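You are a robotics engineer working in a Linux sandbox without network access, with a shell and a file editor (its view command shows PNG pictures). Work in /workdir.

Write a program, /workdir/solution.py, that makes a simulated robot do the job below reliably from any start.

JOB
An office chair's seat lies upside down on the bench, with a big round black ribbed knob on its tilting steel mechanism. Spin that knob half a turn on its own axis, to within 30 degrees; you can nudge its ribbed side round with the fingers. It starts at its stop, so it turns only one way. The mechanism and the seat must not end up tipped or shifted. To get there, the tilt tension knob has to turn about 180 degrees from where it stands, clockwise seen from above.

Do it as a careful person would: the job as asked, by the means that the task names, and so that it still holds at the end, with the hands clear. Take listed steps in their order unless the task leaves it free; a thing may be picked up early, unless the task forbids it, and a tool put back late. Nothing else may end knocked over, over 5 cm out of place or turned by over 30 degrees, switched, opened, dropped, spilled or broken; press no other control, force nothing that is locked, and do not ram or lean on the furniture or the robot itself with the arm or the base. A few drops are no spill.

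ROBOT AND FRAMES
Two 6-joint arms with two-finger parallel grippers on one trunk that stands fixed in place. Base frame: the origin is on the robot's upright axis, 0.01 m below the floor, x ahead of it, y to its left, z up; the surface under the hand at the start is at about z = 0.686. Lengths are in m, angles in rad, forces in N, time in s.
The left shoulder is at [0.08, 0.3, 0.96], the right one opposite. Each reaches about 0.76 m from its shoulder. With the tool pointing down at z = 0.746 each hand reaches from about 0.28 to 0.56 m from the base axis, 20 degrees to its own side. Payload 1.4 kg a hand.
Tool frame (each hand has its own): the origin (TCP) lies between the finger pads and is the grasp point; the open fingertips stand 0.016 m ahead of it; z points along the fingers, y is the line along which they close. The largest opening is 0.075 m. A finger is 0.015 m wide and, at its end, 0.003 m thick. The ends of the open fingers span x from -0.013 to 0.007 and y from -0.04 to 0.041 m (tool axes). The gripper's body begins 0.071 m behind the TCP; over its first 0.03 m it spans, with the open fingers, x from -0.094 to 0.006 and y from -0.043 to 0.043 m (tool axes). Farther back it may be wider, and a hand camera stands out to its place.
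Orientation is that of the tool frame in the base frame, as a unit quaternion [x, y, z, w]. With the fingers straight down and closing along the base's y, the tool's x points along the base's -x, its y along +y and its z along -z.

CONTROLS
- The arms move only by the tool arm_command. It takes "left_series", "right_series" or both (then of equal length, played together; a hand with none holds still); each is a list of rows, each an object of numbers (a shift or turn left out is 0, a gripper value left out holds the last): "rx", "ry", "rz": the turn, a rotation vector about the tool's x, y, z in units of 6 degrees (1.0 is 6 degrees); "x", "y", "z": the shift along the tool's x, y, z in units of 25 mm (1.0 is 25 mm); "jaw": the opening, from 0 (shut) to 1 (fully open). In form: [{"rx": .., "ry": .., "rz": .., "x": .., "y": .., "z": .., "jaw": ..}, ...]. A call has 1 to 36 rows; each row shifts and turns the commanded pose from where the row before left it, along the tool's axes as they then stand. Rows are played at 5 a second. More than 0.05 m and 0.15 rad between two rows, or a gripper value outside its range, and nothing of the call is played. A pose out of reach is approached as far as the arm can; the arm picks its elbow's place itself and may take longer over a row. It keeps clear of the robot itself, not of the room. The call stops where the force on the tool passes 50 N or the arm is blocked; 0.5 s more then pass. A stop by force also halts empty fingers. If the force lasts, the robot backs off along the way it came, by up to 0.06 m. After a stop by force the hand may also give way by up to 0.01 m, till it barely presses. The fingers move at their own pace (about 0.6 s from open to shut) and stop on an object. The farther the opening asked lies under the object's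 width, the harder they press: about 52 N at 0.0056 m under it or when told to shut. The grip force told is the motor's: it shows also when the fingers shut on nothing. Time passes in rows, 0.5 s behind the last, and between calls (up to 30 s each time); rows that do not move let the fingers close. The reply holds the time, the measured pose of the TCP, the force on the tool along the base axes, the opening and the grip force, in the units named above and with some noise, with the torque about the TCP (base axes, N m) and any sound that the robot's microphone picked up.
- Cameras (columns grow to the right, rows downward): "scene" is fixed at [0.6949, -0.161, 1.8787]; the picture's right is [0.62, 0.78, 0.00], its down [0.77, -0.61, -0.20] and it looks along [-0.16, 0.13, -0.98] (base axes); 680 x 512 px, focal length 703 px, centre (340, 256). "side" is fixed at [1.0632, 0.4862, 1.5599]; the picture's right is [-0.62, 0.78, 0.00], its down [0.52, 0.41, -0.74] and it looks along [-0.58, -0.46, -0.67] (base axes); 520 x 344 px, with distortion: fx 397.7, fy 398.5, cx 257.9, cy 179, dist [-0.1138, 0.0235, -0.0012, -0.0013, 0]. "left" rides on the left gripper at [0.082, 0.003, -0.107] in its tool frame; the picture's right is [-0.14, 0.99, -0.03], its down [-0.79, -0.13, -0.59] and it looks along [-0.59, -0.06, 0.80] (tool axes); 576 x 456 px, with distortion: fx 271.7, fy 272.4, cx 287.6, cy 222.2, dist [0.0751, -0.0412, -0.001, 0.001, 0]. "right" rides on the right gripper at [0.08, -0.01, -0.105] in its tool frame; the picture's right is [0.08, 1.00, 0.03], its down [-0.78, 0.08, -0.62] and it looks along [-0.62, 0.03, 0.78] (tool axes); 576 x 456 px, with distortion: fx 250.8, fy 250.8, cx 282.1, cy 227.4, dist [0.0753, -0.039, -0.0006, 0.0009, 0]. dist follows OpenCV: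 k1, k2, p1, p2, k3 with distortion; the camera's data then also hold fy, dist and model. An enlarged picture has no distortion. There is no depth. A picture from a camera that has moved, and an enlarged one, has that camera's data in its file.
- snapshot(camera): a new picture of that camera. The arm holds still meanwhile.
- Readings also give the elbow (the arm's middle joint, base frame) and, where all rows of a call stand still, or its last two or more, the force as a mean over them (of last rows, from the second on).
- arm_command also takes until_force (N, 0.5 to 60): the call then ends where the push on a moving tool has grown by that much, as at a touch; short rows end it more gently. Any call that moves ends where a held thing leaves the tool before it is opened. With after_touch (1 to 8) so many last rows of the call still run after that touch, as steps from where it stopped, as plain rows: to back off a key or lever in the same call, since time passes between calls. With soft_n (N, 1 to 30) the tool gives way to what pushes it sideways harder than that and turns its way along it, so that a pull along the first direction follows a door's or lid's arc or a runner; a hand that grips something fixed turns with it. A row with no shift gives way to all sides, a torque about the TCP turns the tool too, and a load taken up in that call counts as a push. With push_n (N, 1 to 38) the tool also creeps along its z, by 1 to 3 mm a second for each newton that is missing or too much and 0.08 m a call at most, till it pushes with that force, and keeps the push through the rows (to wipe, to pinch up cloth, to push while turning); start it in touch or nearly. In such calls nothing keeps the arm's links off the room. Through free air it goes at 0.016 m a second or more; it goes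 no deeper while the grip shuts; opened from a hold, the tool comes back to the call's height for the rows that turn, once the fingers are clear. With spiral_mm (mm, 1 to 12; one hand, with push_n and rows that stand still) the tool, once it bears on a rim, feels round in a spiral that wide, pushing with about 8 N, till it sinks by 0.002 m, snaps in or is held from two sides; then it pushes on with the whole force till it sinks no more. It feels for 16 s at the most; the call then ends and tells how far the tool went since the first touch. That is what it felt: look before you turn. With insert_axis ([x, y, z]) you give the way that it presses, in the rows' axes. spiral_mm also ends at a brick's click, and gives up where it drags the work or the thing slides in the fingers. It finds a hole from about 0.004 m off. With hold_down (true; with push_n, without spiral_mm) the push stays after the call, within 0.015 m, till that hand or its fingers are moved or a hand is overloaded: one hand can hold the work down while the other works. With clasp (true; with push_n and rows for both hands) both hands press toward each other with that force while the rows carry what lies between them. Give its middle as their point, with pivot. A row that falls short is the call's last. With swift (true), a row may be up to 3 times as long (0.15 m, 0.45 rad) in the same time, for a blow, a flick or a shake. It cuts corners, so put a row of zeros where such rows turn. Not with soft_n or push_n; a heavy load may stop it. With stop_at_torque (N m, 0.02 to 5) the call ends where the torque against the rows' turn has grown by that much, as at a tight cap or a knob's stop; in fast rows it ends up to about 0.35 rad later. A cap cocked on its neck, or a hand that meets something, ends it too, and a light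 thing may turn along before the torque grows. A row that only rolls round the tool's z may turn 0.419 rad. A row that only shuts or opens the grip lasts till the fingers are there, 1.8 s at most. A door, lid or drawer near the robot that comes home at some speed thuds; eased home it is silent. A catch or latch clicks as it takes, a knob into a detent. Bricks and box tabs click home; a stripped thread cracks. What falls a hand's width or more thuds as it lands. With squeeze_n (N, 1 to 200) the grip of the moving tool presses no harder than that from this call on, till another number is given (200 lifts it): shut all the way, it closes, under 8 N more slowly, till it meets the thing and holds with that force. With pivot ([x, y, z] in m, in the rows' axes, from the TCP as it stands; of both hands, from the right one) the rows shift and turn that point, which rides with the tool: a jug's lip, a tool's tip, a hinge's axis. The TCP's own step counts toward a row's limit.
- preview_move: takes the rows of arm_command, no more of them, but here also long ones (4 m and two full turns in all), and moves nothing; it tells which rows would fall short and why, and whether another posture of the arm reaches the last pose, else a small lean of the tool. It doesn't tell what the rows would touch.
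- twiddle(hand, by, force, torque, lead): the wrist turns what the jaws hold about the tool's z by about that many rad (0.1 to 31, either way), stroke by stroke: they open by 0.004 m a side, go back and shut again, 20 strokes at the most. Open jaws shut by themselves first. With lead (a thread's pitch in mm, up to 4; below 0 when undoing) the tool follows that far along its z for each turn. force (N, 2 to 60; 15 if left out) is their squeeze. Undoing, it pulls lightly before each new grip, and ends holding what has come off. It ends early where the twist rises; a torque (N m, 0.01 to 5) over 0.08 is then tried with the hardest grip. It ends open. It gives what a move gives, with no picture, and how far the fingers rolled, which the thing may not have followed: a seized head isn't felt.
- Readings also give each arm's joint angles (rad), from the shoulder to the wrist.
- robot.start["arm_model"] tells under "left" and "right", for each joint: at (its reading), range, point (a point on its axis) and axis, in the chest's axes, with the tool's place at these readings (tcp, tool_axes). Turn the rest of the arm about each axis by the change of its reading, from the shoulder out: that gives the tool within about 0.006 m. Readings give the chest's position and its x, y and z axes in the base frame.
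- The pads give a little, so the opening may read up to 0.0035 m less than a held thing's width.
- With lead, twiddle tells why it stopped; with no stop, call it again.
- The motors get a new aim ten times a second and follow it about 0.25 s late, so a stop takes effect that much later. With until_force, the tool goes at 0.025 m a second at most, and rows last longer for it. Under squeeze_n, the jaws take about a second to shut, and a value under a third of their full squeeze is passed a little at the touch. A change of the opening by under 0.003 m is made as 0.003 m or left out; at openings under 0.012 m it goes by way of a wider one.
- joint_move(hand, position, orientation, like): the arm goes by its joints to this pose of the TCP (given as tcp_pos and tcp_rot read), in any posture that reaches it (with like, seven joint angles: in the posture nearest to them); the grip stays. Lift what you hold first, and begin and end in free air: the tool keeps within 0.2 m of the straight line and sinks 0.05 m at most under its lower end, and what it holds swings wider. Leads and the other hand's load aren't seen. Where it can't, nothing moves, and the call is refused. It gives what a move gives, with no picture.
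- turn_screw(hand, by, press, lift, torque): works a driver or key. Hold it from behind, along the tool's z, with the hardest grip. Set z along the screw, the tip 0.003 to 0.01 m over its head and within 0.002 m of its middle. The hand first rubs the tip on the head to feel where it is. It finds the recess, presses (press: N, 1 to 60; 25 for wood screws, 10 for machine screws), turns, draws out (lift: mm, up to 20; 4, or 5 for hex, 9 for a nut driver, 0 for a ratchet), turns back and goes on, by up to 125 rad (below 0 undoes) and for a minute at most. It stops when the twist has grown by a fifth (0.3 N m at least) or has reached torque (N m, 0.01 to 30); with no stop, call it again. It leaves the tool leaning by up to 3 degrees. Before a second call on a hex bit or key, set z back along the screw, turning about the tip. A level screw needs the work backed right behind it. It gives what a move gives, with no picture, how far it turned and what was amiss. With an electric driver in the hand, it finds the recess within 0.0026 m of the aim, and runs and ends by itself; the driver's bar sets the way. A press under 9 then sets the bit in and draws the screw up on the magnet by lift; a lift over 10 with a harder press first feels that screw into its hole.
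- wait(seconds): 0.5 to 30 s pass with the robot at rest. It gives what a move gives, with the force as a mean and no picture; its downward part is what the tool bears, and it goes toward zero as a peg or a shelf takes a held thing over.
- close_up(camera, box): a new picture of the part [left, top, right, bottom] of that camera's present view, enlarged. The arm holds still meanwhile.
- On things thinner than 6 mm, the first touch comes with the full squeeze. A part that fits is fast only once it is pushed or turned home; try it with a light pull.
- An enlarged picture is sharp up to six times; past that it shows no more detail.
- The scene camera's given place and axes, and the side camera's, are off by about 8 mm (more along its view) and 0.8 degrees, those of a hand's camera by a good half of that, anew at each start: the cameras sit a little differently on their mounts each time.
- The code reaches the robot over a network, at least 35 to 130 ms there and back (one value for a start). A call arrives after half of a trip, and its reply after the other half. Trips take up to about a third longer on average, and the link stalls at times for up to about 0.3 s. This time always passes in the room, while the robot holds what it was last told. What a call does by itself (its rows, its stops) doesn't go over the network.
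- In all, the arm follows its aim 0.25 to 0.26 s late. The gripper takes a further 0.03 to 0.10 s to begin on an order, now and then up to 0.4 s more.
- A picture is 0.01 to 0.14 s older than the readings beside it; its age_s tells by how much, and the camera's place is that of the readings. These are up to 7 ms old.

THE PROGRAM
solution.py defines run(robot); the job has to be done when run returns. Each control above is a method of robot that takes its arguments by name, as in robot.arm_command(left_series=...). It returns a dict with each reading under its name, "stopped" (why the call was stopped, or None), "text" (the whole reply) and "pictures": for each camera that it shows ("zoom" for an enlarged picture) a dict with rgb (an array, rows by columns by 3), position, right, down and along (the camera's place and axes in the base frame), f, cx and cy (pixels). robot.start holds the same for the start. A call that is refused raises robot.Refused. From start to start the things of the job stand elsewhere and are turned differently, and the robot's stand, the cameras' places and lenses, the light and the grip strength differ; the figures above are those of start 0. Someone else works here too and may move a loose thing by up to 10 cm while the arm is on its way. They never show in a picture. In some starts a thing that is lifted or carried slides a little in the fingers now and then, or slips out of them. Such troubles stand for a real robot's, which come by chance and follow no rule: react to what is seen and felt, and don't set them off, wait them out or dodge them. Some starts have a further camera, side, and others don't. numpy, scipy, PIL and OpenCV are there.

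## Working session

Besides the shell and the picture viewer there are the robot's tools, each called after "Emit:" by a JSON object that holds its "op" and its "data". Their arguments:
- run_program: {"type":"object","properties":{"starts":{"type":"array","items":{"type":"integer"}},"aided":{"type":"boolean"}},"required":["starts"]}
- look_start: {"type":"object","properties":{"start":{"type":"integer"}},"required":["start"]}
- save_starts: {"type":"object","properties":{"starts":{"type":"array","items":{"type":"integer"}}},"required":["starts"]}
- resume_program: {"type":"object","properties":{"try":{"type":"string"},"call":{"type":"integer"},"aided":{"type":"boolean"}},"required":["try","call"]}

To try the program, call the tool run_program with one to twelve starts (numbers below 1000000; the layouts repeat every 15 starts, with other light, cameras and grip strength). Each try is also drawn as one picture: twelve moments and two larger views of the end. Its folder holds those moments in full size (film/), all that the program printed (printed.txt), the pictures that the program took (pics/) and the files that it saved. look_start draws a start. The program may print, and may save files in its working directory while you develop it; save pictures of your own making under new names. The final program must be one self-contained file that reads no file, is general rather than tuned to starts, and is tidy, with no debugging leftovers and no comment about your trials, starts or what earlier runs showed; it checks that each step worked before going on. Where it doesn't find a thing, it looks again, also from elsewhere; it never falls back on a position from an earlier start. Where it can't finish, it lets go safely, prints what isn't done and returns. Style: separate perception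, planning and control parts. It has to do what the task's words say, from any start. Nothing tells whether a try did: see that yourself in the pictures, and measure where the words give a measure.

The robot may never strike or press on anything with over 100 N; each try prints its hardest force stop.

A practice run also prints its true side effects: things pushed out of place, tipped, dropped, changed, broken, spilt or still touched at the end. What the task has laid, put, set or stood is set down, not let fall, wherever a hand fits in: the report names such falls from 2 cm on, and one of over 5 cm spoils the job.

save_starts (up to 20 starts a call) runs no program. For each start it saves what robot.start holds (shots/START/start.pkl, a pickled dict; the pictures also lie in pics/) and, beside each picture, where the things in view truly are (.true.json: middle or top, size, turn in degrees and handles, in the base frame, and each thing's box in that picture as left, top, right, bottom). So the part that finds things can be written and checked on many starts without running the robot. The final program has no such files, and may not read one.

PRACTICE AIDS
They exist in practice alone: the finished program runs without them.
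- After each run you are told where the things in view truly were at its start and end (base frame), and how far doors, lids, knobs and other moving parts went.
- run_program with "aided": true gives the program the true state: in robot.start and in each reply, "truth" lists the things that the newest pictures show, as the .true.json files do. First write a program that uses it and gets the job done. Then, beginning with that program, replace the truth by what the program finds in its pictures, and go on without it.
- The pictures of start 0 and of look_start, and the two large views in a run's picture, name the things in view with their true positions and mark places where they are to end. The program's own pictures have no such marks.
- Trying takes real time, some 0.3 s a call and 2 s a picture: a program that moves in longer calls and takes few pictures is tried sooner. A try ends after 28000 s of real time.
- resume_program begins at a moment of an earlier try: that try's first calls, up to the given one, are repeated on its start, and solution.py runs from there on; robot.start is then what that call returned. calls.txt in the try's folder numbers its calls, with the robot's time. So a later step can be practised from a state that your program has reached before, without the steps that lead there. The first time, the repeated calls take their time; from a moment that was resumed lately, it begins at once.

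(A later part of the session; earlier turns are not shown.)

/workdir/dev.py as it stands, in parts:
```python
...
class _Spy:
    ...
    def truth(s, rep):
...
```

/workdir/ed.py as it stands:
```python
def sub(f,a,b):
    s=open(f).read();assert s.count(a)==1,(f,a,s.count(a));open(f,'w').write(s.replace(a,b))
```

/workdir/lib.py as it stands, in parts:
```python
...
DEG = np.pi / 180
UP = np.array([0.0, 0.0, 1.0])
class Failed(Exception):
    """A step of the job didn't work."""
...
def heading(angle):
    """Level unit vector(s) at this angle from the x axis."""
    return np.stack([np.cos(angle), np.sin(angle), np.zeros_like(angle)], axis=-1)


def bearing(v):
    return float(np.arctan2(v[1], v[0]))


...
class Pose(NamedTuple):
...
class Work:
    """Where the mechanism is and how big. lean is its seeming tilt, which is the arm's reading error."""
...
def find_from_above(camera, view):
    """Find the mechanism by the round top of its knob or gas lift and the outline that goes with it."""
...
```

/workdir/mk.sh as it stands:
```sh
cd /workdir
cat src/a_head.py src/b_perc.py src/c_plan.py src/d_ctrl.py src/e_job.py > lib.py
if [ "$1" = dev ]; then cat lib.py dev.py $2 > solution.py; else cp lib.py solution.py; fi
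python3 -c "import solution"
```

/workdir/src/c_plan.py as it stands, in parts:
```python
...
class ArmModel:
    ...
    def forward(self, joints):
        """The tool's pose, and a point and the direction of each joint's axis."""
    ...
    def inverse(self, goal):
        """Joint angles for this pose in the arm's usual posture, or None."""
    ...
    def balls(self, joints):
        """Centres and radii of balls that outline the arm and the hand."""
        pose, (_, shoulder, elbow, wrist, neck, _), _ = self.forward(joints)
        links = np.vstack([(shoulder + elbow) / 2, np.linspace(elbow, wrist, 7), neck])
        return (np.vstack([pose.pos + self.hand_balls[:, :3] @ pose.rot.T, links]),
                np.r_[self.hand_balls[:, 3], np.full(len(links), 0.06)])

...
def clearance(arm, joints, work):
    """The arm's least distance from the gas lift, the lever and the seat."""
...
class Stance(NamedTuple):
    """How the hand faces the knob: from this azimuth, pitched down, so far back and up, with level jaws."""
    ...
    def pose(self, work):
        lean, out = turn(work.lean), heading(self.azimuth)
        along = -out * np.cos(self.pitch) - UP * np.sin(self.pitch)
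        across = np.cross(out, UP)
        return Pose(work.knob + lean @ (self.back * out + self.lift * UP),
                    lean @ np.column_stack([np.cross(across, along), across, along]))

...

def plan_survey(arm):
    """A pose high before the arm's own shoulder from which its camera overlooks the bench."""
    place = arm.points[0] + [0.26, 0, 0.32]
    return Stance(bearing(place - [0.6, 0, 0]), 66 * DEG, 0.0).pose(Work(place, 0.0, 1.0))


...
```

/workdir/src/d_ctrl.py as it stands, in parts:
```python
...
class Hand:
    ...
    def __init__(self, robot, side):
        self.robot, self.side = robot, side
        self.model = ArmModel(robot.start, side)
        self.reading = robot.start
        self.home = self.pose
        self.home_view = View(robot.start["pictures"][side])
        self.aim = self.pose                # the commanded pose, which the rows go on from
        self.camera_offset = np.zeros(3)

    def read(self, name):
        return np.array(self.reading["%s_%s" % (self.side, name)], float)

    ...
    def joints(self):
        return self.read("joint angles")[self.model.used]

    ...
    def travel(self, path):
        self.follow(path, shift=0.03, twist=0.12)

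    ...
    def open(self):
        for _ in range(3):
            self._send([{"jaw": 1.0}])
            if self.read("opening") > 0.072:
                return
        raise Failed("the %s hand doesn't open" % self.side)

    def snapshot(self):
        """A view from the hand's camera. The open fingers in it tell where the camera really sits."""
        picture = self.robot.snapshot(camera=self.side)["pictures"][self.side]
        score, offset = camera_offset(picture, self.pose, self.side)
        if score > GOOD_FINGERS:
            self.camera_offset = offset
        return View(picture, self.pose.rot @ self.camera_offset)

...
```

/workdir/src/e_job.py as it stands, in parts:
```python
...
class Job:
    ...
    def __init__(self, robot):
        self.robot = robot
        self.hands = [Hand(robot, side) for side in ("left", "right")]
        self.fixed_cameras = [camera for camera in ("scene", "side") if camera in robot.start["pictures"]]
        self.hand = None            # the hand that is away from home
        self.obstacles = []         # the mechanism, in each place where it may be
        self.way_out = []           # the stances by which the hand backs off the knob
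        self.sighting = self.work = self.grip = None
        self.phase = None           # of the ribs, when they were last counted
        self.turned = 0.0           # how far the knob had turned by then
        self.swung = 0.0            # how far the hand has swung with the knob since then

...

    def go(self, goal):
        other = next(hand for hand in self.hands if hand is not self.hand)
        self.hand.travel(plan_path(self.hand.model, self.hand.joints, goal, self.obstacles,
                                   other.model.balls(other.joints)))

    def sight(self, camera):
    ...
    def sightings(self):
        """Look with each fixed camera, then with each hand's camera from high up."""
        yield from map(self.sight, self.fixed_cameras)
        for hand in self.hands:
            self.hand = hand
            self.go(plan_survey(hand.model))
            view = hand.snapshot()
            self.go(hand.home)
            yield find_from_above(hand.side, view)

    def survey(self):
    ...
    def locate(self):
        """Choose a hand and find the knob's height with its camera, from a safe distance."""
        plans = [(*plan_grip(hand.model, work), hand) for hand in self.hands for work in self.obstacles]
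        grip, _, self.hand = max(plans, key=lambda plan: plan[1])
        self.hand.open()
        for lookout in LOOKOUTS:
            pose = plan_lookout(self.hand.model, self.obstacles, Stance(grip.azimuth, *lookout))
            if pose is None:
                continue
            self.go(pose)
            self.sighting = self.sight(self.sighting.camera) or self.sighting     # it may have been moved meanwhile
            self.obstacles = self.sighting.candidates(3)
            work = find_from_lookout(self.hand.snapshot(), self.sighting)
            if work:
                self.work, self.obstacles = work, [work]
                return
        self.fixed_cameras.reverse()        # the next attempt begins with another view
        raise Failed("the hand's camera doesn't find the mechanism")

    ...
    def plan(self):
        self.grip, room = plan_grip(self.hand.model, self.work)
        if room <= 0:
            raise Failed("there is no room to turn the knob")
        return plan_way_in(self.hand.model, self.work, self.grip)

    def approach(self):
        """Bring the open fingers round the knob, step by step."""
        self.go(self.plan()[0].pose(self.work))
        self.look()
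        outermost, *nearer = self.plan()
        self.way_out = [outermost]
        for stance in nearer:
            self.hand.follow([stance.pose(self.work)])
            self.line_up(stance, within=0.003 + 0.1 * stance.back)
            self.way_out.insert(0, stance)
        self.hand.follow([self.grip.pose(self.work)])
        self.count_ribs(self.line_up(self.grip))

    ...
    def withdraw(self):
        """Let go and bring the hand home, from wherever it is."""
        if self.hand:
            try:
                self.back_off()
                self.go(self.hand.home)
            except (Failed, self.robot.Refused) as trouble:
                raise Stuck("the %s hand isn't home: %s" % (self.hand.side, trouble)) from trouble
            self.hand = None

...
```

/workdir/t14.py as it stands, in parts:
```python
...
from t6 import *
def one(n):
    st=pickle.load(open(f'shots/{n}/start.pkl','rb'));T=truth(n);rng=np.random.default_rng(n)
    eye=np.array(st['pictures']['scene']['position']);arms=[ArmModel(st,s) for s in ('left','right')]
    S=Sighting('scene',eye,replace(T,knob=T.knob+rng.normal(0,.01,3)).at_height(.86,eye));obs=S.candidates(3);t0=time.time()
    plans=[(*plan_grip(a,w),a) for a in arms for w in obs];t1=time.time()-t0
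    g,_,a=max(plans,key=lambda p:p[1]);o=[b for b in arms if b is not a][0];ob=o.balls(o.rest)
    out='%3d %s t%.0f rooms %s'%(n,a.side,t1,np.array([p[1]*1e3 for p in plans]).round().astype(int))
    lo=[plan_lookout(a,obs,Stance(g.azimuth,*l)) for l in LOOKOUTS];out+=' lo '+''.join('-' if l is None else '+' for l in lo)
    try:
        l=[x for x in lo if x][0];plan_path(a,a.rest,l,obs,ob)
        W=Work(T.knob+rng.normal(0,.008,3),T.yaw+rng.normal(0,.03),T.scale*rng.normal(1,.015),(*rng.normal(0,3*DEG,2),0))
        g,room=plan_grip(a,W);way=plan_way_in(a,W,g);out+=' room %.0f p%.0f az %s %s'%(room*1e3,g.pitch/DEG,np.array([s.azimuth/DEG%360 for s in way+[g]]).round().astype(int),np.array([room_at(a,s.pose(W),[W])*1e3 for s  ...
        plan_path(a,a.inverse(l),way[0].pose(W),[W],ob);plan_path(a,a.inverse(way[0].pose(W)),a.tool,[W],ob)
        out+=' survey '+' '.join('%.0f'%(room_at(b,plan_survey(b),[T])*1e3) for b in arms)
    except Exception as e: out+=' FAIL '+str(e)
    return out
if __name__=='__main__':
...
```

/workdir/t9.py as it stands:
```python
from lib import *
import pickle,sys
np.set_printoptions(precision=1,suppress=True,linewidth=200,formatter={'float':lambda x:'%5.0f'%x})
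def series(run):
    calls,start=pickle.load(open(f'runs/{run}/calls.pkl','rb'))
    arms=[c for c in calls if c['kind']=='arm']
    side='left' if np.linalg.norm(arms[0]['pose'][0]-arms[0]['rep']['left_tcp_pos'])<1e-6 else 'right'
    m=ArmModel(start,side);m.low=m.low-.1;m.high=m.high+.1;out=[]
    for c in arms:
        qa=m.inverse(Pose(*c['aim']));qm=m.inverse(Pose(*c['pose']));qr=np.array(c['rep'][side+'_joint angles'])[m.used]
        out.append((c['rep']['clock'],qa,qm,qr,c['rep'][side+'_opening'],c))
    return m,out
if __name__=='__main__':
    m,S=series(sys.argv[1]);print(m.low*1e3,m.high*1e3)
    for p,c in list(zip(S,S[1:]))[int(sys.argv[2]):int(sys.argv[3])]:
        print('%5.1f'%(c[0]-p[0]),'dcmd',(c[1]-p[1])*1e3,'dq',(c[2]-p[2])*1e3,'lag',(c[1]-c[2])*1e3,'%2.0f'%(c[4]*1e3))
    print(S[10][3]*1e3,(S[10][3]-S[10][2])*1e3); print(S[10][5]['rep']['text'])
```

```bash
cd /workdir && python3 - <<'EOF'
from ed import sub
P='src/c_plan.py'
s=open(P).read()
a=s.index('def plan_survey')
s=s[:a]+'''def plan_rest(arm):
    """A pose high before the arm's own shoulder, out of the way, from which its camera overlooks the bench."""
    place = arm.points[0] + [0.26, 0, 0.13]
    return Stance(bearing(place - [0.6, 0, 0]), 65 * DEG, 0.0).pose(Work(place, 0.0, 1.0))


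def plan_path(arm, joints, goal, works, other_arm):
    """Poses that lead to the goal clear of the work and of the other arm's balls."""
    end = arm.inverse(goal)
    if end is None:
        raise Failed("the %s arm can't reach the pose it needs" % arm.side)

    def room(at):
        centres, radii = arm.balls(at)
        apart = np.linalg.norm(centres[:, None] - other_arm[0], axis=2) - radii[:, None] - other_arm[1]
        return min([apart.min()] + [clearance(arm, at, work) for work in works])

    def drawn_in(pose, back, lift):
        inward = heading(bearing(arm.points[0] - pose.pos))
        return arm.inverse(Pose(pose.pos + back * inward + lift * UP, pose.rot))

    def through(stops):
        return np.vstack([np.linspace(a, b, 2 + int(np.abs(b - a).max() / 0.07))[1:]
                          for a, b in zip(stops, stops[1:])])

    detours = [[], [np.r_[end[0], joints[1:]]], [arm.inverse(plan_rest(arm))]]
    detours += [[drawn_in(pose, back, lift) for pose in (arm.forward(joints)[0], goal)]
                for back, lift in [(0, 0.06), (0.06, 0.06), (0.06, 0), (0.12, 0.03)]]
    ways = [through([joints, *stops, end]) for stops in detours if all(stop is not None for stop in stops)]
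    ample = min(0.04, 0.9 * room(joints), 0.9 * room(end))
    rooms = [min(ample, *map(room, way)) for way in ways]
    if max(rooms) < min(0.015, room(joints) - 0.005):
        raise Failed("there is no clear way for the %s arm" % arm.side)
    return [arm.forward(at)[0] for at in ways[np.argmax(rooms)]]
'''
open(P,'w').write(s)
J='src/e_job.py'
sub(J,'''        """Look with each fixed camera, then with each hand's camera from high up."""
        yield from map(self.sight, self.fixed_cameras)
        for hand in self.hands:
            self.hand = hand
            self.go(plan_survey(hand.model))
            view = hand.snapshot()
            self.go(hand.home)
            yield find_from_above(hand.side, view)
''','''        """Look with the fixed cameras, then again with the arms out of the way, then with the hands' cameras."""
        yield from map(self.sight, self.fixed_cameras)
        for hand in self.hands:
            self.go(hand, plan_rest(hand.model))
        yield from map(self.sight, self.fixed_cameras)
        for hand in self.hands:
            yield find_from_above(hand.side, hand.snapshot())
''')
sub(J,'''    def go(self, goal):
        other = next(hand for hand in self.hands if hand is not self.hand)
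        self.hand.travel(plan_path(self.hand.model, self.hand.joints, goal, self.obstacles,
                                   other.model.balls(other.joints)))
''','''    def go(self, hand, goal):
        other = next(one for one in self.hands if one is not hand)
        hand.travel(plan_path(hand.model, hand.joints, goal, self.obstacles, other.model.balls(other.joints)))

    def note(self, work):
        """Keep a new estimate. Its lean holds near the knob only, so paths are planned without it."""
        self.work, self.obstacles = work, [Work(work.knob, work.yaw, work.scale)]
''')
s=open(J).read().replace("self.work, self.obstacles = work, [work]","self.note(work)").replace("self.go(pose)","self.go(self.hand, pose)").replace("self.go(self.plan()[0]","self.go(self.hand, self.plan()[0]").replace("self.go(self.hand.home)","self.go(self.hand, plan_rest(self.hand.model))")
s=s.replace("the hand that is away from home","the hand at work").replace("bring the hand home, from","bring the hand to rest, from").replace("hand isn't home:","hand isn't at rest:")
open(J,'w').write(s)
s=open('src/d_ctrl.py').read().replace('self.home_view','self.first_view').replace('self.home','self.first_pose');open('src/d_ctrl.py','w').write(s)
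s=open('t14.py').read().replace("a.tool,[W],ob)","plan_rest(a),[replace(W,lean=(0,0,0.))],ob)").replace("way[0].pose(W),[W],ob)","way[0].pose(W),[replace(W,lean=(0,0,0.))],ob)").replace('plan_survey','plan_rest')
s=s.replace("def one(n):","""_pp=plan_path;M=[]
def plan_path(a,*r):
    p=_pp(a,*r);M.append('%d/%.0f'%(len(p),1e3*min(clearance(a,a.inverse(x),TT[0]) for x in p)));return p
TT=[0]
def one(n):
    M.clear();TT[0]=truth(n)""").replace("    return out","    return out+' paths '+' '.join(M)")
open('t14.py','w').write(s)
EOF
sh mk.sh dev; export OMP_NUM_THREADS=1 OPENBLAS_NUM_THREADS=1; python3 t14.py; head -15 t14.txt | sed 's/t[0-9] rooms.*\] lo//'; grep -E 'FAIL|room (-|[0-7] )|/(-|1?[0-9]( |$))' t14.txt
```

```text
  0 right  +++ room 16 p20 az [261 261 261 261] [40 21 16] survey 21 21 paths 25/117 11/55 14/79
  1 right  ++- room 14 p24 az [267 267 270 270] [28 22 17] survey 21 21 paths 20/81 8/46 20/69
  2 right  ++- room 19 p20 az [254 254 254 254] [49 24 19] survey 21 21 paths 27/74 12/52 17/70
  3 right  ++- room 21 p24 az [251 254 254 254] [29 27 28] survey 21 21 paths 13/33 6/80 16/97
  4 right  ++- room 17 p20 az [248 248 248 248] [47 22 17] survey 21 21 paths 11/56 10/66 14/86
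  5 right  +++ room 9 p24 az [272 272 272 272] [32 20 15] survey 21 21 paths 26/87 8/36 21/58
  6 right  ++- room 13 p20 az [261 261 261 261] [43 18 13] survey 21 21 paths 11/119 15/49 22/67
  7 left  +++ room 50 p32 az [134 134 134 134] [80 55 50] survey 21 21 paths 6/59 13/61 23/68
  8 right  ++- room 20 p20 az [251 251 251 251] [40 27 22] survey 21 21 paths 13/54 9/42 16/63
  9 right  ++- room 15 p20 az [247 247 247 247] [54 29 24] survey 21 21 paths 12/41 13/51 18/66
 10 right  ++- room 21 p20 az [260 260 260 260] [39 26 21] survey 21 21 paths 11/36 8/44 15/63
 11 right  +++ room 26 p28 az [277 282 284 284] [27 27 27] survey 21 21 paths 25/74 8/47 18/71
 12 right  ++- room 10 p20 az [268 268 268 268] [38 18 13] survey 21 21 paths 13/104 8/36 20/59
 13 right  ++- room 10 p24 az [259 259 259 259] [46 21 16] survey 21 21 paths 21/106 8/57 18/80
 14 right  ++- room 27 p24 az [265 265 265 265] [22 33 28] survey 21 21 paths 13/41 8/54 17/72
```

Emit:
{"op": "run_program", "data": {"starts": [0,9,10,11,12,13], "aided": true}}

```text
start 0: the program ran to its end; ended at 174 s after 109 calls; force stops 0; side effects: none; picture: runs/013_start0/film.png
truly, at the start (base frame, m): tilt tension knob middle [0.585, -0.04, 0.839], turned to 0.0 degrees (shut 0.0, open 720.0); chair seat middle [0.536, -0.012, 0.728], turned 61.0 degrees; left-hand loop armrest middle [0.487, -0.511, 0.741], turned -113.0 degrees; seat height lever middle [0.611, 0.176, 0.802], turned to -0.0 degrees (shut 0.0, open 9.0); machine screw middle [0.513, -0.093, 0.763], turned -129.0 degrees; machine screw middle [0.465, -0.481, 0.691], turned -146.0 degrees; machine screw middle [0.458, -0.504, 0.691], turned 102.0 degrees; small trim screw middle [0.505, -0.484, 0.688],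 turned -91.0 degrees; machine screw middle [0.44, -0.539, 0.691], turned 72.0 degrees; machine screw middle [0.482, -0.536, 0.691], turned -8.0 degrees; right-hand loop armrest middle [0.453, -0.545, 0.728], turned -115.0 degrees; gas lift middle [0.511, 0.001, 0.888], turned 45.0 degrees; tilt housing middle [0.548, -0.019, 0.788], turned to -0.0 degrees (shut 0.0, open 10.0); chair tilt mechanism middle [0.531, -0.01, 0.777], turned 61.0 degrees; small trim screw middle [0.466, -0.582, 0.688], turned -161.0 degrees; long cross-head screwdriver middle [0.686, 0.024, 0.77], turned 137.0 degrees
truly, at the end (base frame, m): tilt tension knob middle [0.585, -0.04, 0.839], turned to 181.9 degrees (shut 0.0, open 720.0); chair seat middle [0.536, -0.012, 0.728], turned 61.0 degrees; seat height lever middle [0.611, 0.175, 0.802], turned to -0.0 degrees (shut 0.0, open 9.0); gas lift middle [0.51, 0.001, 0.888], turned 45.0 degrees; gas lift outer tube middle [0.51, 0.001, 1.064], slid to -0.0 (shut 0.0, open 0.097); long cross-head screwdriver middle [0.686, 0.024, 0.77], turned 137.0 degrees; chair tilt mechanism middle [0.53, -0.01, 0.777], turned 61.0 degrees; tilt housing middle [0.547, -0.02, 0.788], turned to -0.0 degrees (shut 0.0, open 10.0); machine screw middle [0.513, -0.093, 0.763], turned -129.0 degrees; left-hand loop armrest middle [0.487, -0.511, 0.741], turned -113.0 degrees; machine screw middle [0.465, -0.481, 0.691], turned -146.0 degrees; machine screw middle [0.651, -0.02, 0.768], turned 61.0 degrees; machine screw middle [0.458, -0.504, 0.691], turned 102.0 degrees; right-hand loop armrest middle [0.453, -0.545, 0.728], turned -115.0 degrees; machine screw middle [0.44, -0.539, 0.691], turned 72.0 degrees
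truly, parts that move: tilt tension knob turns from 0 (shut) to 720 (open) degrees: 0 at the start, 0 to 181.9 on the way, 181.9 at the end; seat height lever turns from 0 (shut) to 9 (open) degrees: -0 at the start, -0 to -0 on the way, -0 at the end; tilt housing turns from 0 (shut) to 10 (open) degrees: -0 at the start, -0 to -0 on the way, -0 at the end; gas lift outer tube slides from 0 (shut) to 97 (open) mm: -0 at the start, -0 to -0 on the way, -0 at the end
The knob is turned by 180 degrees clockwise. The mechanism stayed in place.

start 9: the program ran to its end; ended at 173 s after 87 calls; force stops 0; side effects: none; picture: runs/013_start9/film.png
truly, at the start (base frame, m): tilt tension knob middle [0.668, 0.009, 0.914], turned to 0.0 degrees (shut 0.0, open 720.0); chair seat middle [0.615, 0.043, 0.79], turned 58.0 degrees; left-hand loop armrest middle [0.527, -0.504, 0.806], turned -116.0 degrees; machine screw middle [0.505, -0.469, 0.749], turned -150.0 degrees; machine screw middle [0.496, -0.494, 0.749], turned 98.0 degrees; machine screw middle [0.473, -0.531, 0.749], turned 68.0 degrees; right-hand loop armrest middle [0.487, -0.539, 0.791], turned -119.0 degrees; machine screw middle [0.52, -0.53, 0.749], turned -12.0 degrees; seat height lever middle [0.71, 0.245, 0.873], turned to -0.0 degrees (shut 0.0, open 9.0); machine screw middle [0.585, -0.046, 0.829], turned -146.0 degrees; gas lift middle [0.588, 0.059, 0.968], turned 42.0 degrees; chair tilt mechanism middle [0.61, 0.046, 0.845], turned 58.0 degrees; tilt housing middle [0.628, 0.034, 0.857], turned to -0.0 degrees (shut 0.0, open 10.0); long cross-head screwdriver middle [0.783, 0.073, 0.837], turned 134.0 degrees; gas lift outer tube middle [0.588, 0.059, 1.161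], slid to -0.0 (shut 0.0, open 0.107); machine screw middle [0.742, 0.027, 0.835], turned 58.0 degrees
truly, at the end (base frame, m): tilt tension knob middle [0.667, 0.009, 0.913], turned to 180.5 degrees (shut 0.0, open 720.0); chair seat middle [0.615, 0.043, 0.79], turned 58.0 degrees; seat height lever middle [0.711, 0.244, 0.873], turned to -0.0 degrees (shut 0.0, open 9.0); gas lift middle [0.588, 0.059, 0.968], turned 42.0 degrees; chair tilt mechanism middle [0.61, 0.045, 0.845], turned 58.0 degrees; tilt housing middle [0.628, 0.034, 0.857], turned to -0.0 degrees (shut 0.0, open 10.0); left-hand loop armrest middle [0.527, -0.504, 0.806], turned -116.0 degrees; long cross-head screwdriver middle [0.783, 0.073, 0.837], turned 134.0 degrees; machine screw middle [0.505, -0.469, 0.749], turned -150.0 degrees; machine screw middle [0.585, -0.046, 0.829], turned -146.0 degrees; machine screw middle [0.496, -0.494, 0.749], turned 98.0 degrees; right-hand loop armrest middle [0.487, -0.539, 0.791], turned -119.0 degrees; machine screw middle [0.473, -0.531, 0.749], turned 68.0 degrees; gas lift outer tube middle [0.588, 0.059, 1.161], slid to -0.0 (shut 0.0, open 0.107); machine screw middle [0.52, -0.53, 0.749], turned -12.0 degrees; machine screw middle [0.742, 0.027, 0.835], turned 58.0 degrees
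truly, parts that move: tilt tension knob turns from 0 (shut) to 720 (open) degrees: 0 at the start, 0 to 180.5 on the way, 180.5 at the end; seat height lever turns from 0 (shut) to 9 (open) degrees: -0 at the start, -0 to -0 on the way, -0 at the end; tilt housing turns from 0 (shut) to 10 (open) degrees: -0 at the start, -0 to -0 on the way, -0 at the end; gas lift outer tube slides from 0 (shut) to 107 (open) mm: -0 at the start, -0 to -0 on the way, -0 at the end
The knob is turned by 183 degrees clockwise. The mechanism stayed in place.

start 10: the program ran to its end; ended at 144 s after 72 calls; force stops 0; side effects: none; picture: runs/013_start10/film.png
truly, at the start (base frame, m): tilt tension knob middle [0.625, -0.007, 0.921], turned to 0.0 degrees (shut 0.0, open 720.0); chair seat middle [0.57, 0.022, 0.797], turned 63.0 degrees; left-hand loop armrest middle [0.534, -0.533, 0.812], turned -111.0 degrees; seat height lever middle [0.646, 0.233, 0.88], turned to -0.0 degrees (shut 0.0, open 9.0); machine screw middle [0.509, -0.5, 0.756], turned -144.0 degrees; machine screw middle [0.548, -0.069, 0.836], turned -127.0 degrees; machine screw middle [0.501, -0.526, 0.756], turned 104.0 degrees; machine screw middle [0.482, -0.565, 0.756], turned 74.0 degrees; gas lift middle [0.541, 0.036, 0.975], turned 47.0 degrees; right-hand loop armrest middle [0.497, -0.571, 0.797], turned -113.0 degrees; machine screw middle [0.529, -0.56, 0.756], turned -6.0 degrees; chair tilt mechanism middle [0.564, 0.024, 0.852], turned 63.0 degrees; tilt housing middle [0.583, 0.014, 0.864], turned to -0.0 degrees (shut 0.0, open 10.0); long cross-head screwdriver middle [0.735, 0.068, 0.845], turned 139.0 degrees; gas lift outer tube middle [0.541, 0.036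, 1.169], slid to -0.0 (shut 0.0, open 0.107); machine screw middle [0.698, 0.018, 0.842], turned 63.0 degrees
truly, at the end (base frame, m): tilt tension knob middle [0.624, -0.008, 0.92], turned to 175.8 degrees (shut 0.0, open 720.0); chair seat middle [0.57, 0.022, 0.797], turned 63.0 degrees; seat height lever middle [0.646, 0.232, 0.88], turned to -0.0 degrees (shut 0.0, open 9.0); gas lift middle [0.541, 0.035, 0.975], turned 47.0 degrees; chair tilt mechanism middle [0.563, 0.024, 0.852], turned 63.0 degrees; tilt housing middle [0.582, 0.014, 0.864], turned to -0.0 degrees (shut 0.0, open 10.0); long cross-head screwdriver middle [0.735, 0.068, 0.845], turned 139.0 degrees; left-hand loop armrest middle [0.534, -0.533, 0.812], turned -111.0 degrees; machine screw middle [0.548, -0.069, 0.836], turned -127.0 degrees; machine screw middle [0.509, -0.5, 0.756], turned -144.0 degrees; gas lift outer tube middle [0.541, 0.035, 1.169], slid to -0.0 (shut 0.0, open 0.107); machine screw middle [0.698, 0.018, 0.842], turned 63.0 degrees; machine screw middle [0.501, -0.526, 0.756], turned 104.0 degrees; right-hand loop armrest middle [0.497, -0.571, 0.797], turned -113.0 degrees; machine screw middle [0.482, -0.565, 0.756], turned 74.0 degrees
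truly, parts that move: tilt tension knob turns from 0 (shut) to 720 (open) degrees: 0 at the start, 0 to 175.8 on the way, 175.8 at the end; seat height lever turns from 0 (shut) to 9 (open) degrees: -0 at the start, -0 to -0 on the way, -0 at the end; tilt housing turns from 0 (shut) to 10 (open) degrees: -0 at the start, -0 to -0 on the way, -0 at the end; gas lift outer tube slides from 0 (shut) to 107 (open) mm: -0 at the start, -0 to -0 on the way, -0 at the end
The knob is turned by 176 degrees clockwise. The mechanism stayed in place.

start 11: the program ran to its end; ended at 160 s after 82 calls; force stops 0; side effects: none; picture: runs/013_start11/film.png
truly, at the start (base frame, m): tilt tension knob middle [0.538, -0.06, 0.791], turned to 0.0 degrees (shut 0.0, open 720.0); chair seat middle [0.494, -0.029, 0.685], turned 55.0 degrees; gas lift outer tube middle [0.472, -0.014, 1.005], slid to -0.0 (shut 0.0, open 0.092); gas lift middle [0.472, -0.014, 0.838], turned 39.0 degrees; machine screw middle [0.465, -0.103, 0.718], turned -135.0 degrees; tilt housing middle [0.505, -0.037, 0.742], turned to -0.0 degrees (shut 0.0, open 10.0); chair tilt mechanism middle [0.49, -0.026, 0.732], turned 55.0 degrees; seat height lever middle [0.584, 0.142, 0.756], turned to -0.0 degrees (shut 0.0, open 9.0); machine screw middle [0.603, -0.047, 0.723], turned 55.0 degrees
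truly, at the end (base frame, m): tilt tension knob middle [0.538, -0.06, 0.791], turned to 180.7 degrees (shut 0.0, open 720.0); chair seat middle [0.494, -0.029, 0.685], turned 55.0 degrees; gas lift outer tube middle [0.471, -0.014, 1.005], slid to -0.0 (shut 0.0, open 0.092); gas lift middle [0.471, -0.014, 0.838], turned 39.0 degrees; tilt housing middle [0.504, -0.037, 0.742], turned to -0.0 degrees (shut 0.0, open 10.0); chair tilt mechanism middle [0.489, -0.026, 0.732], turned 55.0 degrees; machine screw middle [0.465, -0.103, 0.718], turned -135.0 degrees; left-hand loop armrest middle [0.398, -0.498, 0.698], turned -119.0 degrees; seat height lever middle [0.584, 0.141, 0.756], turned to -0.0 degrees (shut 0.0, open 9.0); machine screw middle [0.381, -0.467, 0.649], turned -152.0 degrees; machine screw middle [0.371, -0.488, 0.649], turned 96.0 degrees
truly, parts that move: tilt tension knob turns from 0 (shut) to 720 (open) degrees: 0 at the start, 0 to 180.7 on the way, 180.7 at the end; gas lift outer tube slides from 0 (shut) to 92 (open) mm: -0 at the start, -0 to -0 on the way, -0 at the end; tilt housing turns from 0 (shut) to 10 (open) degrees: -0 at the start, -0 to -0 on the way, -0 at the end; seat height lever turns from 0 (shut) to 9 (open) degrees: -0 at the start, -0 to -0 on the way, -0 at the end
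The knob is turned by 182 degrees clockwise. The mechanism stayed in place.

start 12: the program ran to its end; ended at 170 s after 110 calls; force stops 0; side effects: none; picture: runs/013_start12/film.png
truly, at the start (base frame, m): tilt tension knob middle [0.591, 0.035, 0.8], turned to 0.0 degrees (shut 0.0, open 720.0); chair seat middle [0.541, 0.056, 0.692], turned 67.0 degrees; left-hand loop armrest middle [0.533, -0.436, 0.706], turned -108.0 degrees; gas lift outer tube middle [0.516, 0.067, 1.015], slid to -0.0 (shut 0.0, open 0.093); machine screw middle [0.518, -0.399, 0.657], turned -141.0 degrees; machine screw middle [0.514, -0.422, 0.657], turned 108.0 degrees; right-hand loop armrest middle [0.513, -0.462, 0.693], turned -109.0 degrees; machine screw middle [0.5, -0.457, 0.657], turned 78.0 degrees; machine screw middle [0.539, -0.45, 0.657], turned -2.0 degrees; gas lift middle [0.516, 0.067, 0.847], turned 51.0 degrees; machine screw middle [0.528, -0.023, 0.726], turned -123.0 degrees; tilt housing middle [0.553, 0.051, 0.75], turned to -0.0 degrees (shut 0.0, open 10.0); chair tilt mechanism middle [0.536, 0.058, 0.74], turned 67.0 degrees; blue rag middle [0.272, -0.643, 0.655], its own corners [[0.283, -0.749, 0.655], [0.375, -0.635, 0.655], [0.263, -0.542, 0.656], [0.171, -0.656, 0.655]], 100% lying open
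truly, at the end (base frame, m): tilt tension knob middle [0.591, 0.035, 0.799], turned to 176.2 degrees (shut 0.0, open 720.0); chair seat middle [0.541, 0.056, 0.692], turned 67.0 degrees; gas lift outer tube middle [0.516, 0.066, 1.015], slid to -0.0 (shut 0.0, open 0.093); gas lift middle [0.516, 0.066, 0.847], turned 51.0 degrees; tilt housing middle [0.553, 0.051, 0.75], turned to -0.0 degrees (shut 0.0, open 10.0); left-hand loop armrest middle [0.533, -0.436, 0.706], turned -108.0 degrees; chair tilt mechanism middle [0.536, 0.058, 0.74], turned 67.0 degrees; machine screw middle [0.528, -0.023, 0.726], turned -123.0 degrees; right-hand loop armrest middle [0.513, -0.462, 0.693], turned -109.0 degrees; machine screw middle [0.518, -0.399, 0.657], turned -141.0 degrees; machine screw middle [0.514, -0.422, 0.657], turned 108.0 degrees
truly, parts that move: tilt tension knob turns from 0 (shut) to 720 (open) degrees: 0 at the start, 0 to 176.2 on the way, 176.2 at the end; gas lift outer tube slides from 0 (shut) to 93 (open) mm: -0 at the start, -0 to -0 on the way, -0 at the end; tilt housing turns from 0 (shut) to 10 (open) degrees: -0 at the start, -0 to -0 on the way, -0 at the end; seat height lever turns from 0 (shut) to 9 (open) degrees: -0 at the start, -0 to -0 on the way, -0 at the end
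The knob is turned by 174 degrees clockwise. The mechanism stayed in place.

start 13: the program ran to its end; ended at 212 s after 116 calls; force stops 0; side effects: none; picture: runs/013_start13/film.png
truly, at the start (base frame, m): tilt tension knob middle [0.628, -0.062, 0.801], turned to 0.0 degrees (shut 0.0, open 720.0); chair seat middle [0.582, -0.033, 0.693], turned 58.0 degrees; gas lift outer tube middle [0.558, -0.019, 1.019], slid to -0.0 (shut 0.0, open 0.094); gas lift middle [0.558, -0.019, 0.849], turned 42.0 degrees; machine screw middle [0.556, -0.11, 0.727], turned -132.0 degrees; tilt housing middle [0.593, -0.04, 0.752], turned to -0.0 degrees (shut 0.0, open 10.0)
truly, at the end (base frame, m): tilt tension knob middle [0.627, -0.063, 0.801], turned to 175.8 degrees (shut 0.0, open 720.0); chair seat middle [0.582, -0.033, 0.693], turned 58.0 degrees; gas lift outer tube middle [0.558, -0.019, 1.019], slid to -0.0 (shut 0.0, open 0.094); gas lift middle [0.558, -0.019, 0.849], turned 42.0 degrees; machine screw middle [0.556, -0.11, 0.727], turned -132.0 degrees; left-hand loop armrest middle [0.507, -0.513, 0.707], turned -116.0 degrees
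truly, parts that move: tilt tension knob turns from 0 (shut) to 720 (open) degrees: 0 at the start, 0 to 175.8 on the way, 175.8 at the end; gas lift outer tube slides from 0 (shut) to 94 (open) mm: -0 at the start, -0 to -0 on the way, -0 at the end; tilt housing turns from 0 (shut) to 10 (open) degrees: -0 at the start, -0 to -0 on the way, -0 at the end; seat height lever turns from 0 (shut) to 9 (open) degrees: -0 at the start, -0 to -0 on the way, -0 at the end
Attempt 1 ended: the hand can't be lined up with the knob.
The knob is turned by 174 degrees clockwise. The mechanism stayed in place.
```

```bash
cd /workdir && python3 summ2.py 'runs/013*'; for s in 9 11; do grep -o 'up \[.*' runs/013_start$s/log.txt | sed 's/up //; s/  */ /g' | tr -d '\n'; echo; done
```

```text
013_start0    n11 calls71 open/s 58.2±0.4 grip 21 Tz 0.05/0.20 F 13 s 1.003>0.997 err [ 1.4  0.3 -5.4] [4.4 2.8 9.6] look ['0.45'] close 0.38 ribs 0.53
013_start9    n11 calls60 open/s 58.2±0.5 grip 17 Tz 0.14/0.22 F 19 s 1.003>1.001 err [-0.1 -0.4 -1.8] [6.5 2.8 6.8] look ['0.38'] close 0.46 ribs 0.70
013_start10   n10 calls51 open/s 58.2±0.5 grip 21 Tz 0.08/0.14 F 13 s 1.038>0.999 err [1.7 1.4 0.1] [5.  3.8 2.6] look ['0.42'] close 0.42 ribs 0.62
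013_start11   n10 calls55 open/s 58.4±0.6 grip 18 Tz 0.06/0.11 F 12 s 0.992>1.001 err [ 1.6  2.8 -2.8] [6.2 6.4 8.5] look ['0.47'] close 0.33 ribs 0.53
013_start12   n10 calls70 open/s 58.3±0.5 grip 20 Tz 0.08/0.12 F 10 s 1.034>1.000 err [ 0.3 -0.9 -5.3] [ 5.6  3.7 11.6] look ['0.41'] close 0.47 ribs 0.72
013_start13   n10 calls74 open/s 58.4±0.4 grip 20 Tz 0.11/0.24 F 15 s 0.995>1.000 err [ 1.8 -1.6 -3. ] [ 5.7  9.2 14.8] look ['0.44', '0.39'] close 0.42 ribs 0.64
[ 101.1 7.1 27.6][ 62.6 2.7 7.8][34.6 1.8 -0.0][ 4.0 1.2 -1.2][-0.4 2.5 0.6][ 3.0 -1.2 -0.7][ 2.0 -0.5 0.7][ 0.8 -0.8 -0.5][ 1.7 0.0 -0.2][-0.1 -2.8 -1.3][-0.4 -2.2 -1.5][-1.4 0.3 2.3][-1.1 -2.6 -2.8][-0.4 -0.7 -6.1][ 0.9 0.2 -4.3][-0.7 -1.0 -0.6][-3.5 0.8 0.9][-0.0 -0.9 1.5][-3.2 -2.3 -2.2][-0.1 0.7 -6.8][-1.2 0.1 -5.2][-0.9 1.1 -5.9][93.1 -2.4 27.4]
[ 113.9 5.9 39.0][ 62.4 1.0 6.6][37.8 0.4 -3.5][ 1.5 -1.2 1.6][ 2.9 2.1 0.3][ 2.6 1.5 -1.7][ 3.5 2.5 -2.4][ 1.4 2.3 -2.0][ 2.6 2.1 -3.7][ 1.9 3.4 -2.2][ 3.8 3.6 -4.2][ 2.5 -1.3 1.3][ 3.7 3.6 -2.0][ 1.1 2.3 -3.2][ 2.5 3.9 -5.2][ 3.4 -0.8 -2.9][-1.8 4.6 -2.5][ 1.7 3.3 -1.7][-0.9 4.7 -2.6][ 0.3 5.3 -7.8][ 1.5 4.3 -8.5][-3.2 6.4 -3.4][ 99.2 7.1 26.9]
```

```bash
cd /workdir && for s in 13 0; do sed -n '10,200p' runs/013_start$s/log.txt | grep -v ribs | sed 's/KNOB.*//; s/ Tz.*open/ open/; s/yaw.*TCP back.side.up//; s/  */ /g' | head -$((s==13?44:30)) | tail -$((s==13?36:18)); echo; done
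```

```text
 close 0.58 [626.7 -66.8 800.4] [ 60.8 3.5 3.2]
t34 rows 4 lag [-1.0 2.4 -7.3] [-0.5 0.5 0.1] F [-3.2 -0.6 1.2] open 75.1 0.1 
 close 0.56 [627.3 -65.9 800.3] [ 35.0 2.0 1.0]
t36 rows 4 lag [ 0.0 2.1 -7.2] [-0.5 0.1 -0.3] F [-11.6 -1.2 2.4] open 75.1 0.1 
 close 0.54 [627.7 -64.1 800.2] [ 4.9 -0.1 2.0]
t38 rows 1 jaw lag [ 0.1 1.5 -5.7] [-0.6 -0.1 0.1] F [-7.1 -1.0 3.3] open 55.6 19.5 
t41 rows 12 lag [ 0.1 2.4 6.1] [-0.2 -0.2 -0.6] F [ 6.0 0.7 -1.4] open 55.6 19.7 
t43 rows 1 jaw lag [-0.2 3.5 6.6] [-0.2 -0.2 -0.6] F [ 0.4 0.6 0.9] open 74.7 0.1 
t46 rows 13 lag [-1.0 -1.8 -3.1] [ 0.5 0.3 0.1] F [ 9.3 1.4 -2.1] open 74.7 0.1 
 close 0.53 [629.5 -68.2 800.0] [-0.7 2.0 -1.7]
t47 rows 1 lag [-0.7 -2.0 -3.8] [ 0.1 0.5 0.1] F [-1.3 0.5 0.0] open 74.7 0.1 
 close 0.53 [629.0 -69.1 799.4] [ 2.1 -0.2 -0.9]
t50 rows 1 jaw lag [-0.4 -1.4 -5.1] [-0.1 0.1 0.1] F [ 2.4 0.0 0.7] open 56.5 21.5 
t53 rows 13 lag [ 1.3 -2.0 6.2] [-1.1 -1.1 -0.4] F [ 9.6 1.2 -2.4] open 56.5 21.0 
t54 rows 1 jaw lag [ 1.2 -0.8 6.9] [-1.2 -1.2 -0.2] F [ 0.1 0.1 -0.1] open 74.5 0.1 
t58 rows 13 lag [-1.2 -1.8 -4.1] [ 0.5 0.4 0.2] F [ 5.8 0.9 -1.6] open 74.5 0.0 
 close 0.53 [629.2 -67.5 800.1] [ 4.7 -0.0 -1.6]
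t60 rows 1 jaw lag [-0.5 -1.1 3.6] [ 0.7 0.5 -0.2] F [ 2.4 0.5 0.8] open 56.9 20.7 
t63 rows 13 lag [ 2.0 1.6 16.6] [ 0.5 -1.0 -0.2] F [ 6.0 1.9 -2.7] open 56.9 20.0 
t65 rows 1 jaw lag [ 2.1 2.1 17.0] [ 0.5 -1.0 -0.2] F [ 0.3 0.2 -0.9] open 74.9 0.1 
t68 rows 13 lag [-1.5 -3.4 -4.1] [ 0.4 0.4 -0.1] F [-8.0 -0.3 1.8] open 74.9 0.0 
 close 0.49 [628.9 -67.3 799.9] [ 1.7 -0.7 -0.7]
t70 rows 1 jaw lag [-1.1 -2.6 4.0] [ 0.6 0.5 -0.0] F [-5.6 0.7 -0.9] open 56.0 20.5 
t74 rows 13 lag [ 0.1 -0.3 15.2] [-0.0 -1.1 0.3] F [13.5 2.7 -5.8] open 56.0 20.8 
t76 rows 1 jaw lag [ 0.6 -0.9 16.2] [ 0.1 -1.2 0.3] F [-0.1 0.0 0.9] open 75.1 0.0 
t79 rows 13 lag [-2.9 -2.4 -3.5] [ 0.2 0.8 0.4] F [ 4.6 0.7 -0.1] open 75.1 0.0 
 close 0.52 [628.7 -67.5 800.1] [ 2.1 -1.9 -1.7]
t81 rows 1 jaw lag [-0.8 -1.9 2.6] [ 0.4 0.0 0.1] F [-0.1 1.0 -0.5] open 56.3 20.6 
t84 rows 13 lag [ 0.5 -0.8 14.2] [-0.1 -1.0 -0.1] F [10.7 2.5 -3.9] open 56.3 20.7 
t86 rows 1 jaw lag [ 0.8 -0.5 14.8] [-0.2 -1.1 -0.1] F [ 0.4 0.1 0.0] open 75.1 0.0 
t89 rows 13 lag [-1.5 -2.9 -1.7] [ 0.2 0.2 0.1] F [-7.3 0.2 1.9] open 75.1 0.0 
 close 0.51 [628.1 -66.9 799.7] [ 2.5 -1.0 -2.8]
t91 rows 1 jaw lag [-0.8 -1.9 4.4] [ 0.7 0.5 0.1] F [ 1.7 0.8 0.8] open 56.9 20.5 
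t95 rows 13 lag [ 0.1 -0.3 16.0] [ 0.2 -0.8 -0.2] F [13.5 2.7 -4.4] open 56.9 20.6 
t96 rows 1 jaw lag [ 0.2 0.2 16.8] [ 0.3 -0.8 0.0] F [ 0.3 0.6 0.2] open 74.9 0.1 
t99 rows 13 lag [-3.0 -3.4 -4.0] [ 0.3 0.3 0.3] F [-8.3 -0.1 2.5] open 74.9 0.1 

 close 0.47 [586.4 -38.7 842.0] [ 3.9 1.7 1.0]
t38 rows 1 jaw lag [-2.2 0.8 -2.8] [-0.3 0.8 0.2] F [ 0.0 -0.3 -0.1] open 58.1 21.4 
t42 rows 13 lag [-0.3 2.4 8.2] [ 0.5 -0.3 -0.2] F [ 6.1 1.2 -2.3] open 58.1 21.5 
t43 rows 1 jaw lag [ 1.0 1.6 8.4] [ 0.4 -0.6 0.1] F [ 4.2 -0.3 -1.1] open 74.9 0.0 
t46 rows 13 lag [-1.1 -1.5 -3.5] [ 0.0 0.7 0.1] F [-12.5 -0.6 1.5] open 74.9 0.0 
 close 0.48 [587.7 -43.0 841.3] [-1.1 0.1 -0.5]
t48 rows 1 jaw lag [-1.1 -1.8 -3.5] [ 0.0 0.6 0.0] F [ 0.8 1.1 1.1] open 58.1 21.1 
t51 rows 13 lag [-0.9 -2.5 5.5] [-0.3 0.6 -0.6] F [12.0 2.9 -3.4] open 58.1 21.3 
t53 rows 1 jaw lag [-0.4 -3.8 6.2] [-0.3 0.7 -0.7] F [ 0.3 -0.7 -0.2] open 74.9 0.0 
t57 rows 13 lag [-0.2 -1.7 -2.5] [ 0.1 0.5 0.1] F [-2.4 -0.2 0.8] open 74.9 0.0 
 close 0.43 [587.7 -42.2 841.4] [ 3.9 -0.1 -2.3]
t59 rows 1 jaw lag [ 0.2 -1.3 -2.1] [ 0.2 0.4 0.2] F [-5.2 -0.3 1.0] open 58.9 19.3 
t62 rows 13 lag [ 1.5 0.5 7.9] [-0.3 -0.6 -1.0] F [ 5.6 0.1 -1.9] open 58.9 19.3 
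t63 rows 1 jaw lag [ 1.8 0.8 8.3] [-0.4 -0.6 -0.6] F [ 4.5 0.3 -2.2] open 74.9 0.0 
t66 rows 13 lag [ 0.1 -1.8 -2.2] [ 0.5 0.5 0.2] F [-9.0 -0.2 0.4] open 74.9 0.0 
 close 0.41 [587.7 -40.9 841.9] [ 4.3 0.4 -2.8]
t68 rows 1 jaw lag [-0.1 -2.8 -3.0] [ 0.1 0.7 0.2] F [ 1.0 0.4 1.9] open 58.1 21.0 
t72 rows 13 lag [ 0.6 0.1 7.5] [-0.2 -0.0 -0.4] F [ 6.3 0.6 -1.4] open 58.1 20.3 
```

```bash
cd /workdir && for s in 13 0 12; do grep -o 'up \[.*' runs/013_start$s/log.txt | sed 's/up //; s/\.[0-9]//g; s/  */ /g' | tr -d '\n'; echo; done;  python3 t9.py 013_start0 50 66 | head -17 | tail -16 | sed 's/  */ /g'; grep -v ribs runs/013_start13/log.txt | sed 's/KNOB.*//; s/ Tz.*open/ open/; s/yaw.*TCP back.side.up//; s/  */ /g' | grep -B16 -m2 above | tail -17
```

```text
[ 92 0 31][ 60 3 3][ 35 2 1][ 4 -0 2][-0 2 -1][ 2 -0 -0][ 4 -0 -1][ 1 -0 -0][ 2 -1 -1][ 2 -1 -2][ 1 -1 -1][ 1 -2 -4][ 1 -7 7][ 4 -0 -2][-2 -2 -4][ 1 -1 -3][ 0 -4 -3][ 2 3 -14][ 1 -9 14][ 3 4 -14][ 89 4 21][ 59 0 1][31 3 -9][ 31 1 -10][30 -5 3][32 -1 1][ 2 -4 -1][ 2 -0 -7][ 2 -0 -10][ 1 0 -8][-0 -3 -4][ 2 0 -8][ 0 -1 -7][ 0 -7 8][94 -4 29]
[99 -0 31][62 -4 6][34 1 -4][ 3 1 1][-1 0 -0][ 3 -0 -2][ 4 0 -2][ 0 -0 -2][ 4 0 -4][ 0 0 -4][ 3 -0 -6][ 1 1 -5][ 1 -0 -3][ 0 0 -5][ 0 -0 -5][ 1 -0 -5][ 1 0 -7][ 0 -1 -5][ 4 2 -8][ 0 1 -9][ 3 1 -9][-0 1 -5][ 0 1 -5][ 1 -0 -7][ 3 -1 -5][-1 0 -5][-0 -0 -4][ 0 -0 -5][ 0 -0 -5][-0 0 -6][ 0 0 -7][ 1 0 -6][ 1 1 -8][ 95 4 22]
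[ 87 3 12][65 -3 1][32 4 -5][31 1 -1][ 5 -1 -0][-2 1 0][ 2 0 -2][ 0 -0 -2][ 2 -0 -3][-1 -2 -3][ 1 1 -6][ 1 0 -6][ 1 0 -6][ 0 -2 -3][ 0 -2 -3][ 3 1 -9][ 2 -0 -7][-2 -0 -4][ 0 -0 0][-0 -1 -4][ 0 0 -7][-0 -1 -4][ 0 0 -4][-2 -2 -6][ 0 0 -9][-0 -1 -3][ 0 -1 -5][-1 -1 -6][-2 -3 -3][-2 -2 -3][-1 -2 -4][-1 -1 -7][ 0 0 -11][ 0 -2 -10][ 1 -1 -11][ 91 2 19]
 1.2 dcmd [ -2 25 -55 46 6 -12] dq [ -2 8 -17 20 -0 -7] lag [ -8 34 -78 77 -8 -22] 75
 1.1 dcmd [ 2 -7 14 -8 19 0] dq [ 0 10 -18 12 6 -7] lag [ -7 17 -46 57 5 -15] 75
 1.5 dcmd [ 4 -43 25 -18 5 -0] dq [ 2 -24 33 -20 8 -3] lag [ -4 -2 -54 58 2 -12] 75
 2.2 dcmd [ 0 0 -0 -0 0 0] dq [ -1 0 -19 25 1 -0] lag [ -3 -2 -35 33 1 -12] 58
 3.2 dcmd [ 32 -297 696 -853 171 542] dq [ 26 -281 659 -835 166 534] lag [ 2 -19 2 14 7 -4] 58
 1.0 dcmd [ -0 0 -0 0 -0 -0] dq [ 2 -0 0 -1 -0 -1] lag [ 1 -18 2 15 7 -2] 75
 3.3 dcmd [ -34 321 -681 835 -197 -531] dq [ -25 295 -654 811 -181 -520] lag [ -8 8 -25 39 -9 -14] 75
 1.1 dcmd [ -5 12 -16 12 -7 -5] dq [ -4 -5 12 -14 -5 2] lag [ -9 25 -53 65 -10 -21] 75
 1.1 dcmd [ -1 6 -12 8 -2 -2] dq [ -0 3 -5 5 1 -3] lag [ -10 28 -60 68 -13 -20] 75
 1.2 dcmd [ 1 -0 0 -1 -0 2] dq [ 0 0 0 0 0 0] lag [ -9 27 -59 67 -13 -18] 75
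 2.1 dcmd [ -0 -0 0 0 0 0] dq [ -4 12 -17 17 -10 -6] lag [ -6 15 -42 50 -3 -13] 57
 2.2 dcmd [ 16 -204 397 -434 73 251] dq [ 12 -165 358 -413 60 248] lag [ -1 -24 -4 29 10 -10] 57
 1.1 dcmd [ 0 -0 0 -0 0 -0] dq [ 1 -3 8 -1 11 -3] lag [ -2 -21 -12 30 -2 -7] 75
 2.2 dcmd [ -15 199 -387 427 -68 -251] dq [ -9 155 -342 390 -60 -236] lag [ -8 22 -57 67 -9 -22] 75
 1.1 dcmd [ -1 5 -10 12 10 -4] dq [ -1 3 -4 6 1 -1] lag [ -8 24 -63 74 -1 -24] 75
 1.1 dcmd [ 1 -1 -3 6 13 -3] dq [ 1 16 -42 46 9 -19] lag [ -8 8 -24 33 3 -8] 75
 above 0.44 [604.4 -67.1 865.5] yaw 147.7 s 0.899 [ 0.0 0.0] 
 grip left room -11.1 az 115.4 pitch 24
 grip left room -10.0 az 114.1 pitch 24
 grip left room -10.3 az 115.2 pitch 24
 grip right room 15.4 az 259.0 pitch 24
 grip right room 13.2 az 268.4 pitch 24
 grip right room 7.2 az 265.3 pitch 24
t12 rows 1 jaw lag [-0.1 0.1 0.0] [ 0.0 -0.0 0.1] F [-0.5 -0.3 0.2] open 75.1 0.1 
t18 rows 23 lag [ 2.0 0.2 -2.9] [ 0.6 -0.2 0.1] F [-13.8 3.4 -4.4] open 75.1 0.1 
 above 0.46 [604.3 -67.2 866.2] yaw 147.9 s 0.899 [ 0.0 0.0] 
```

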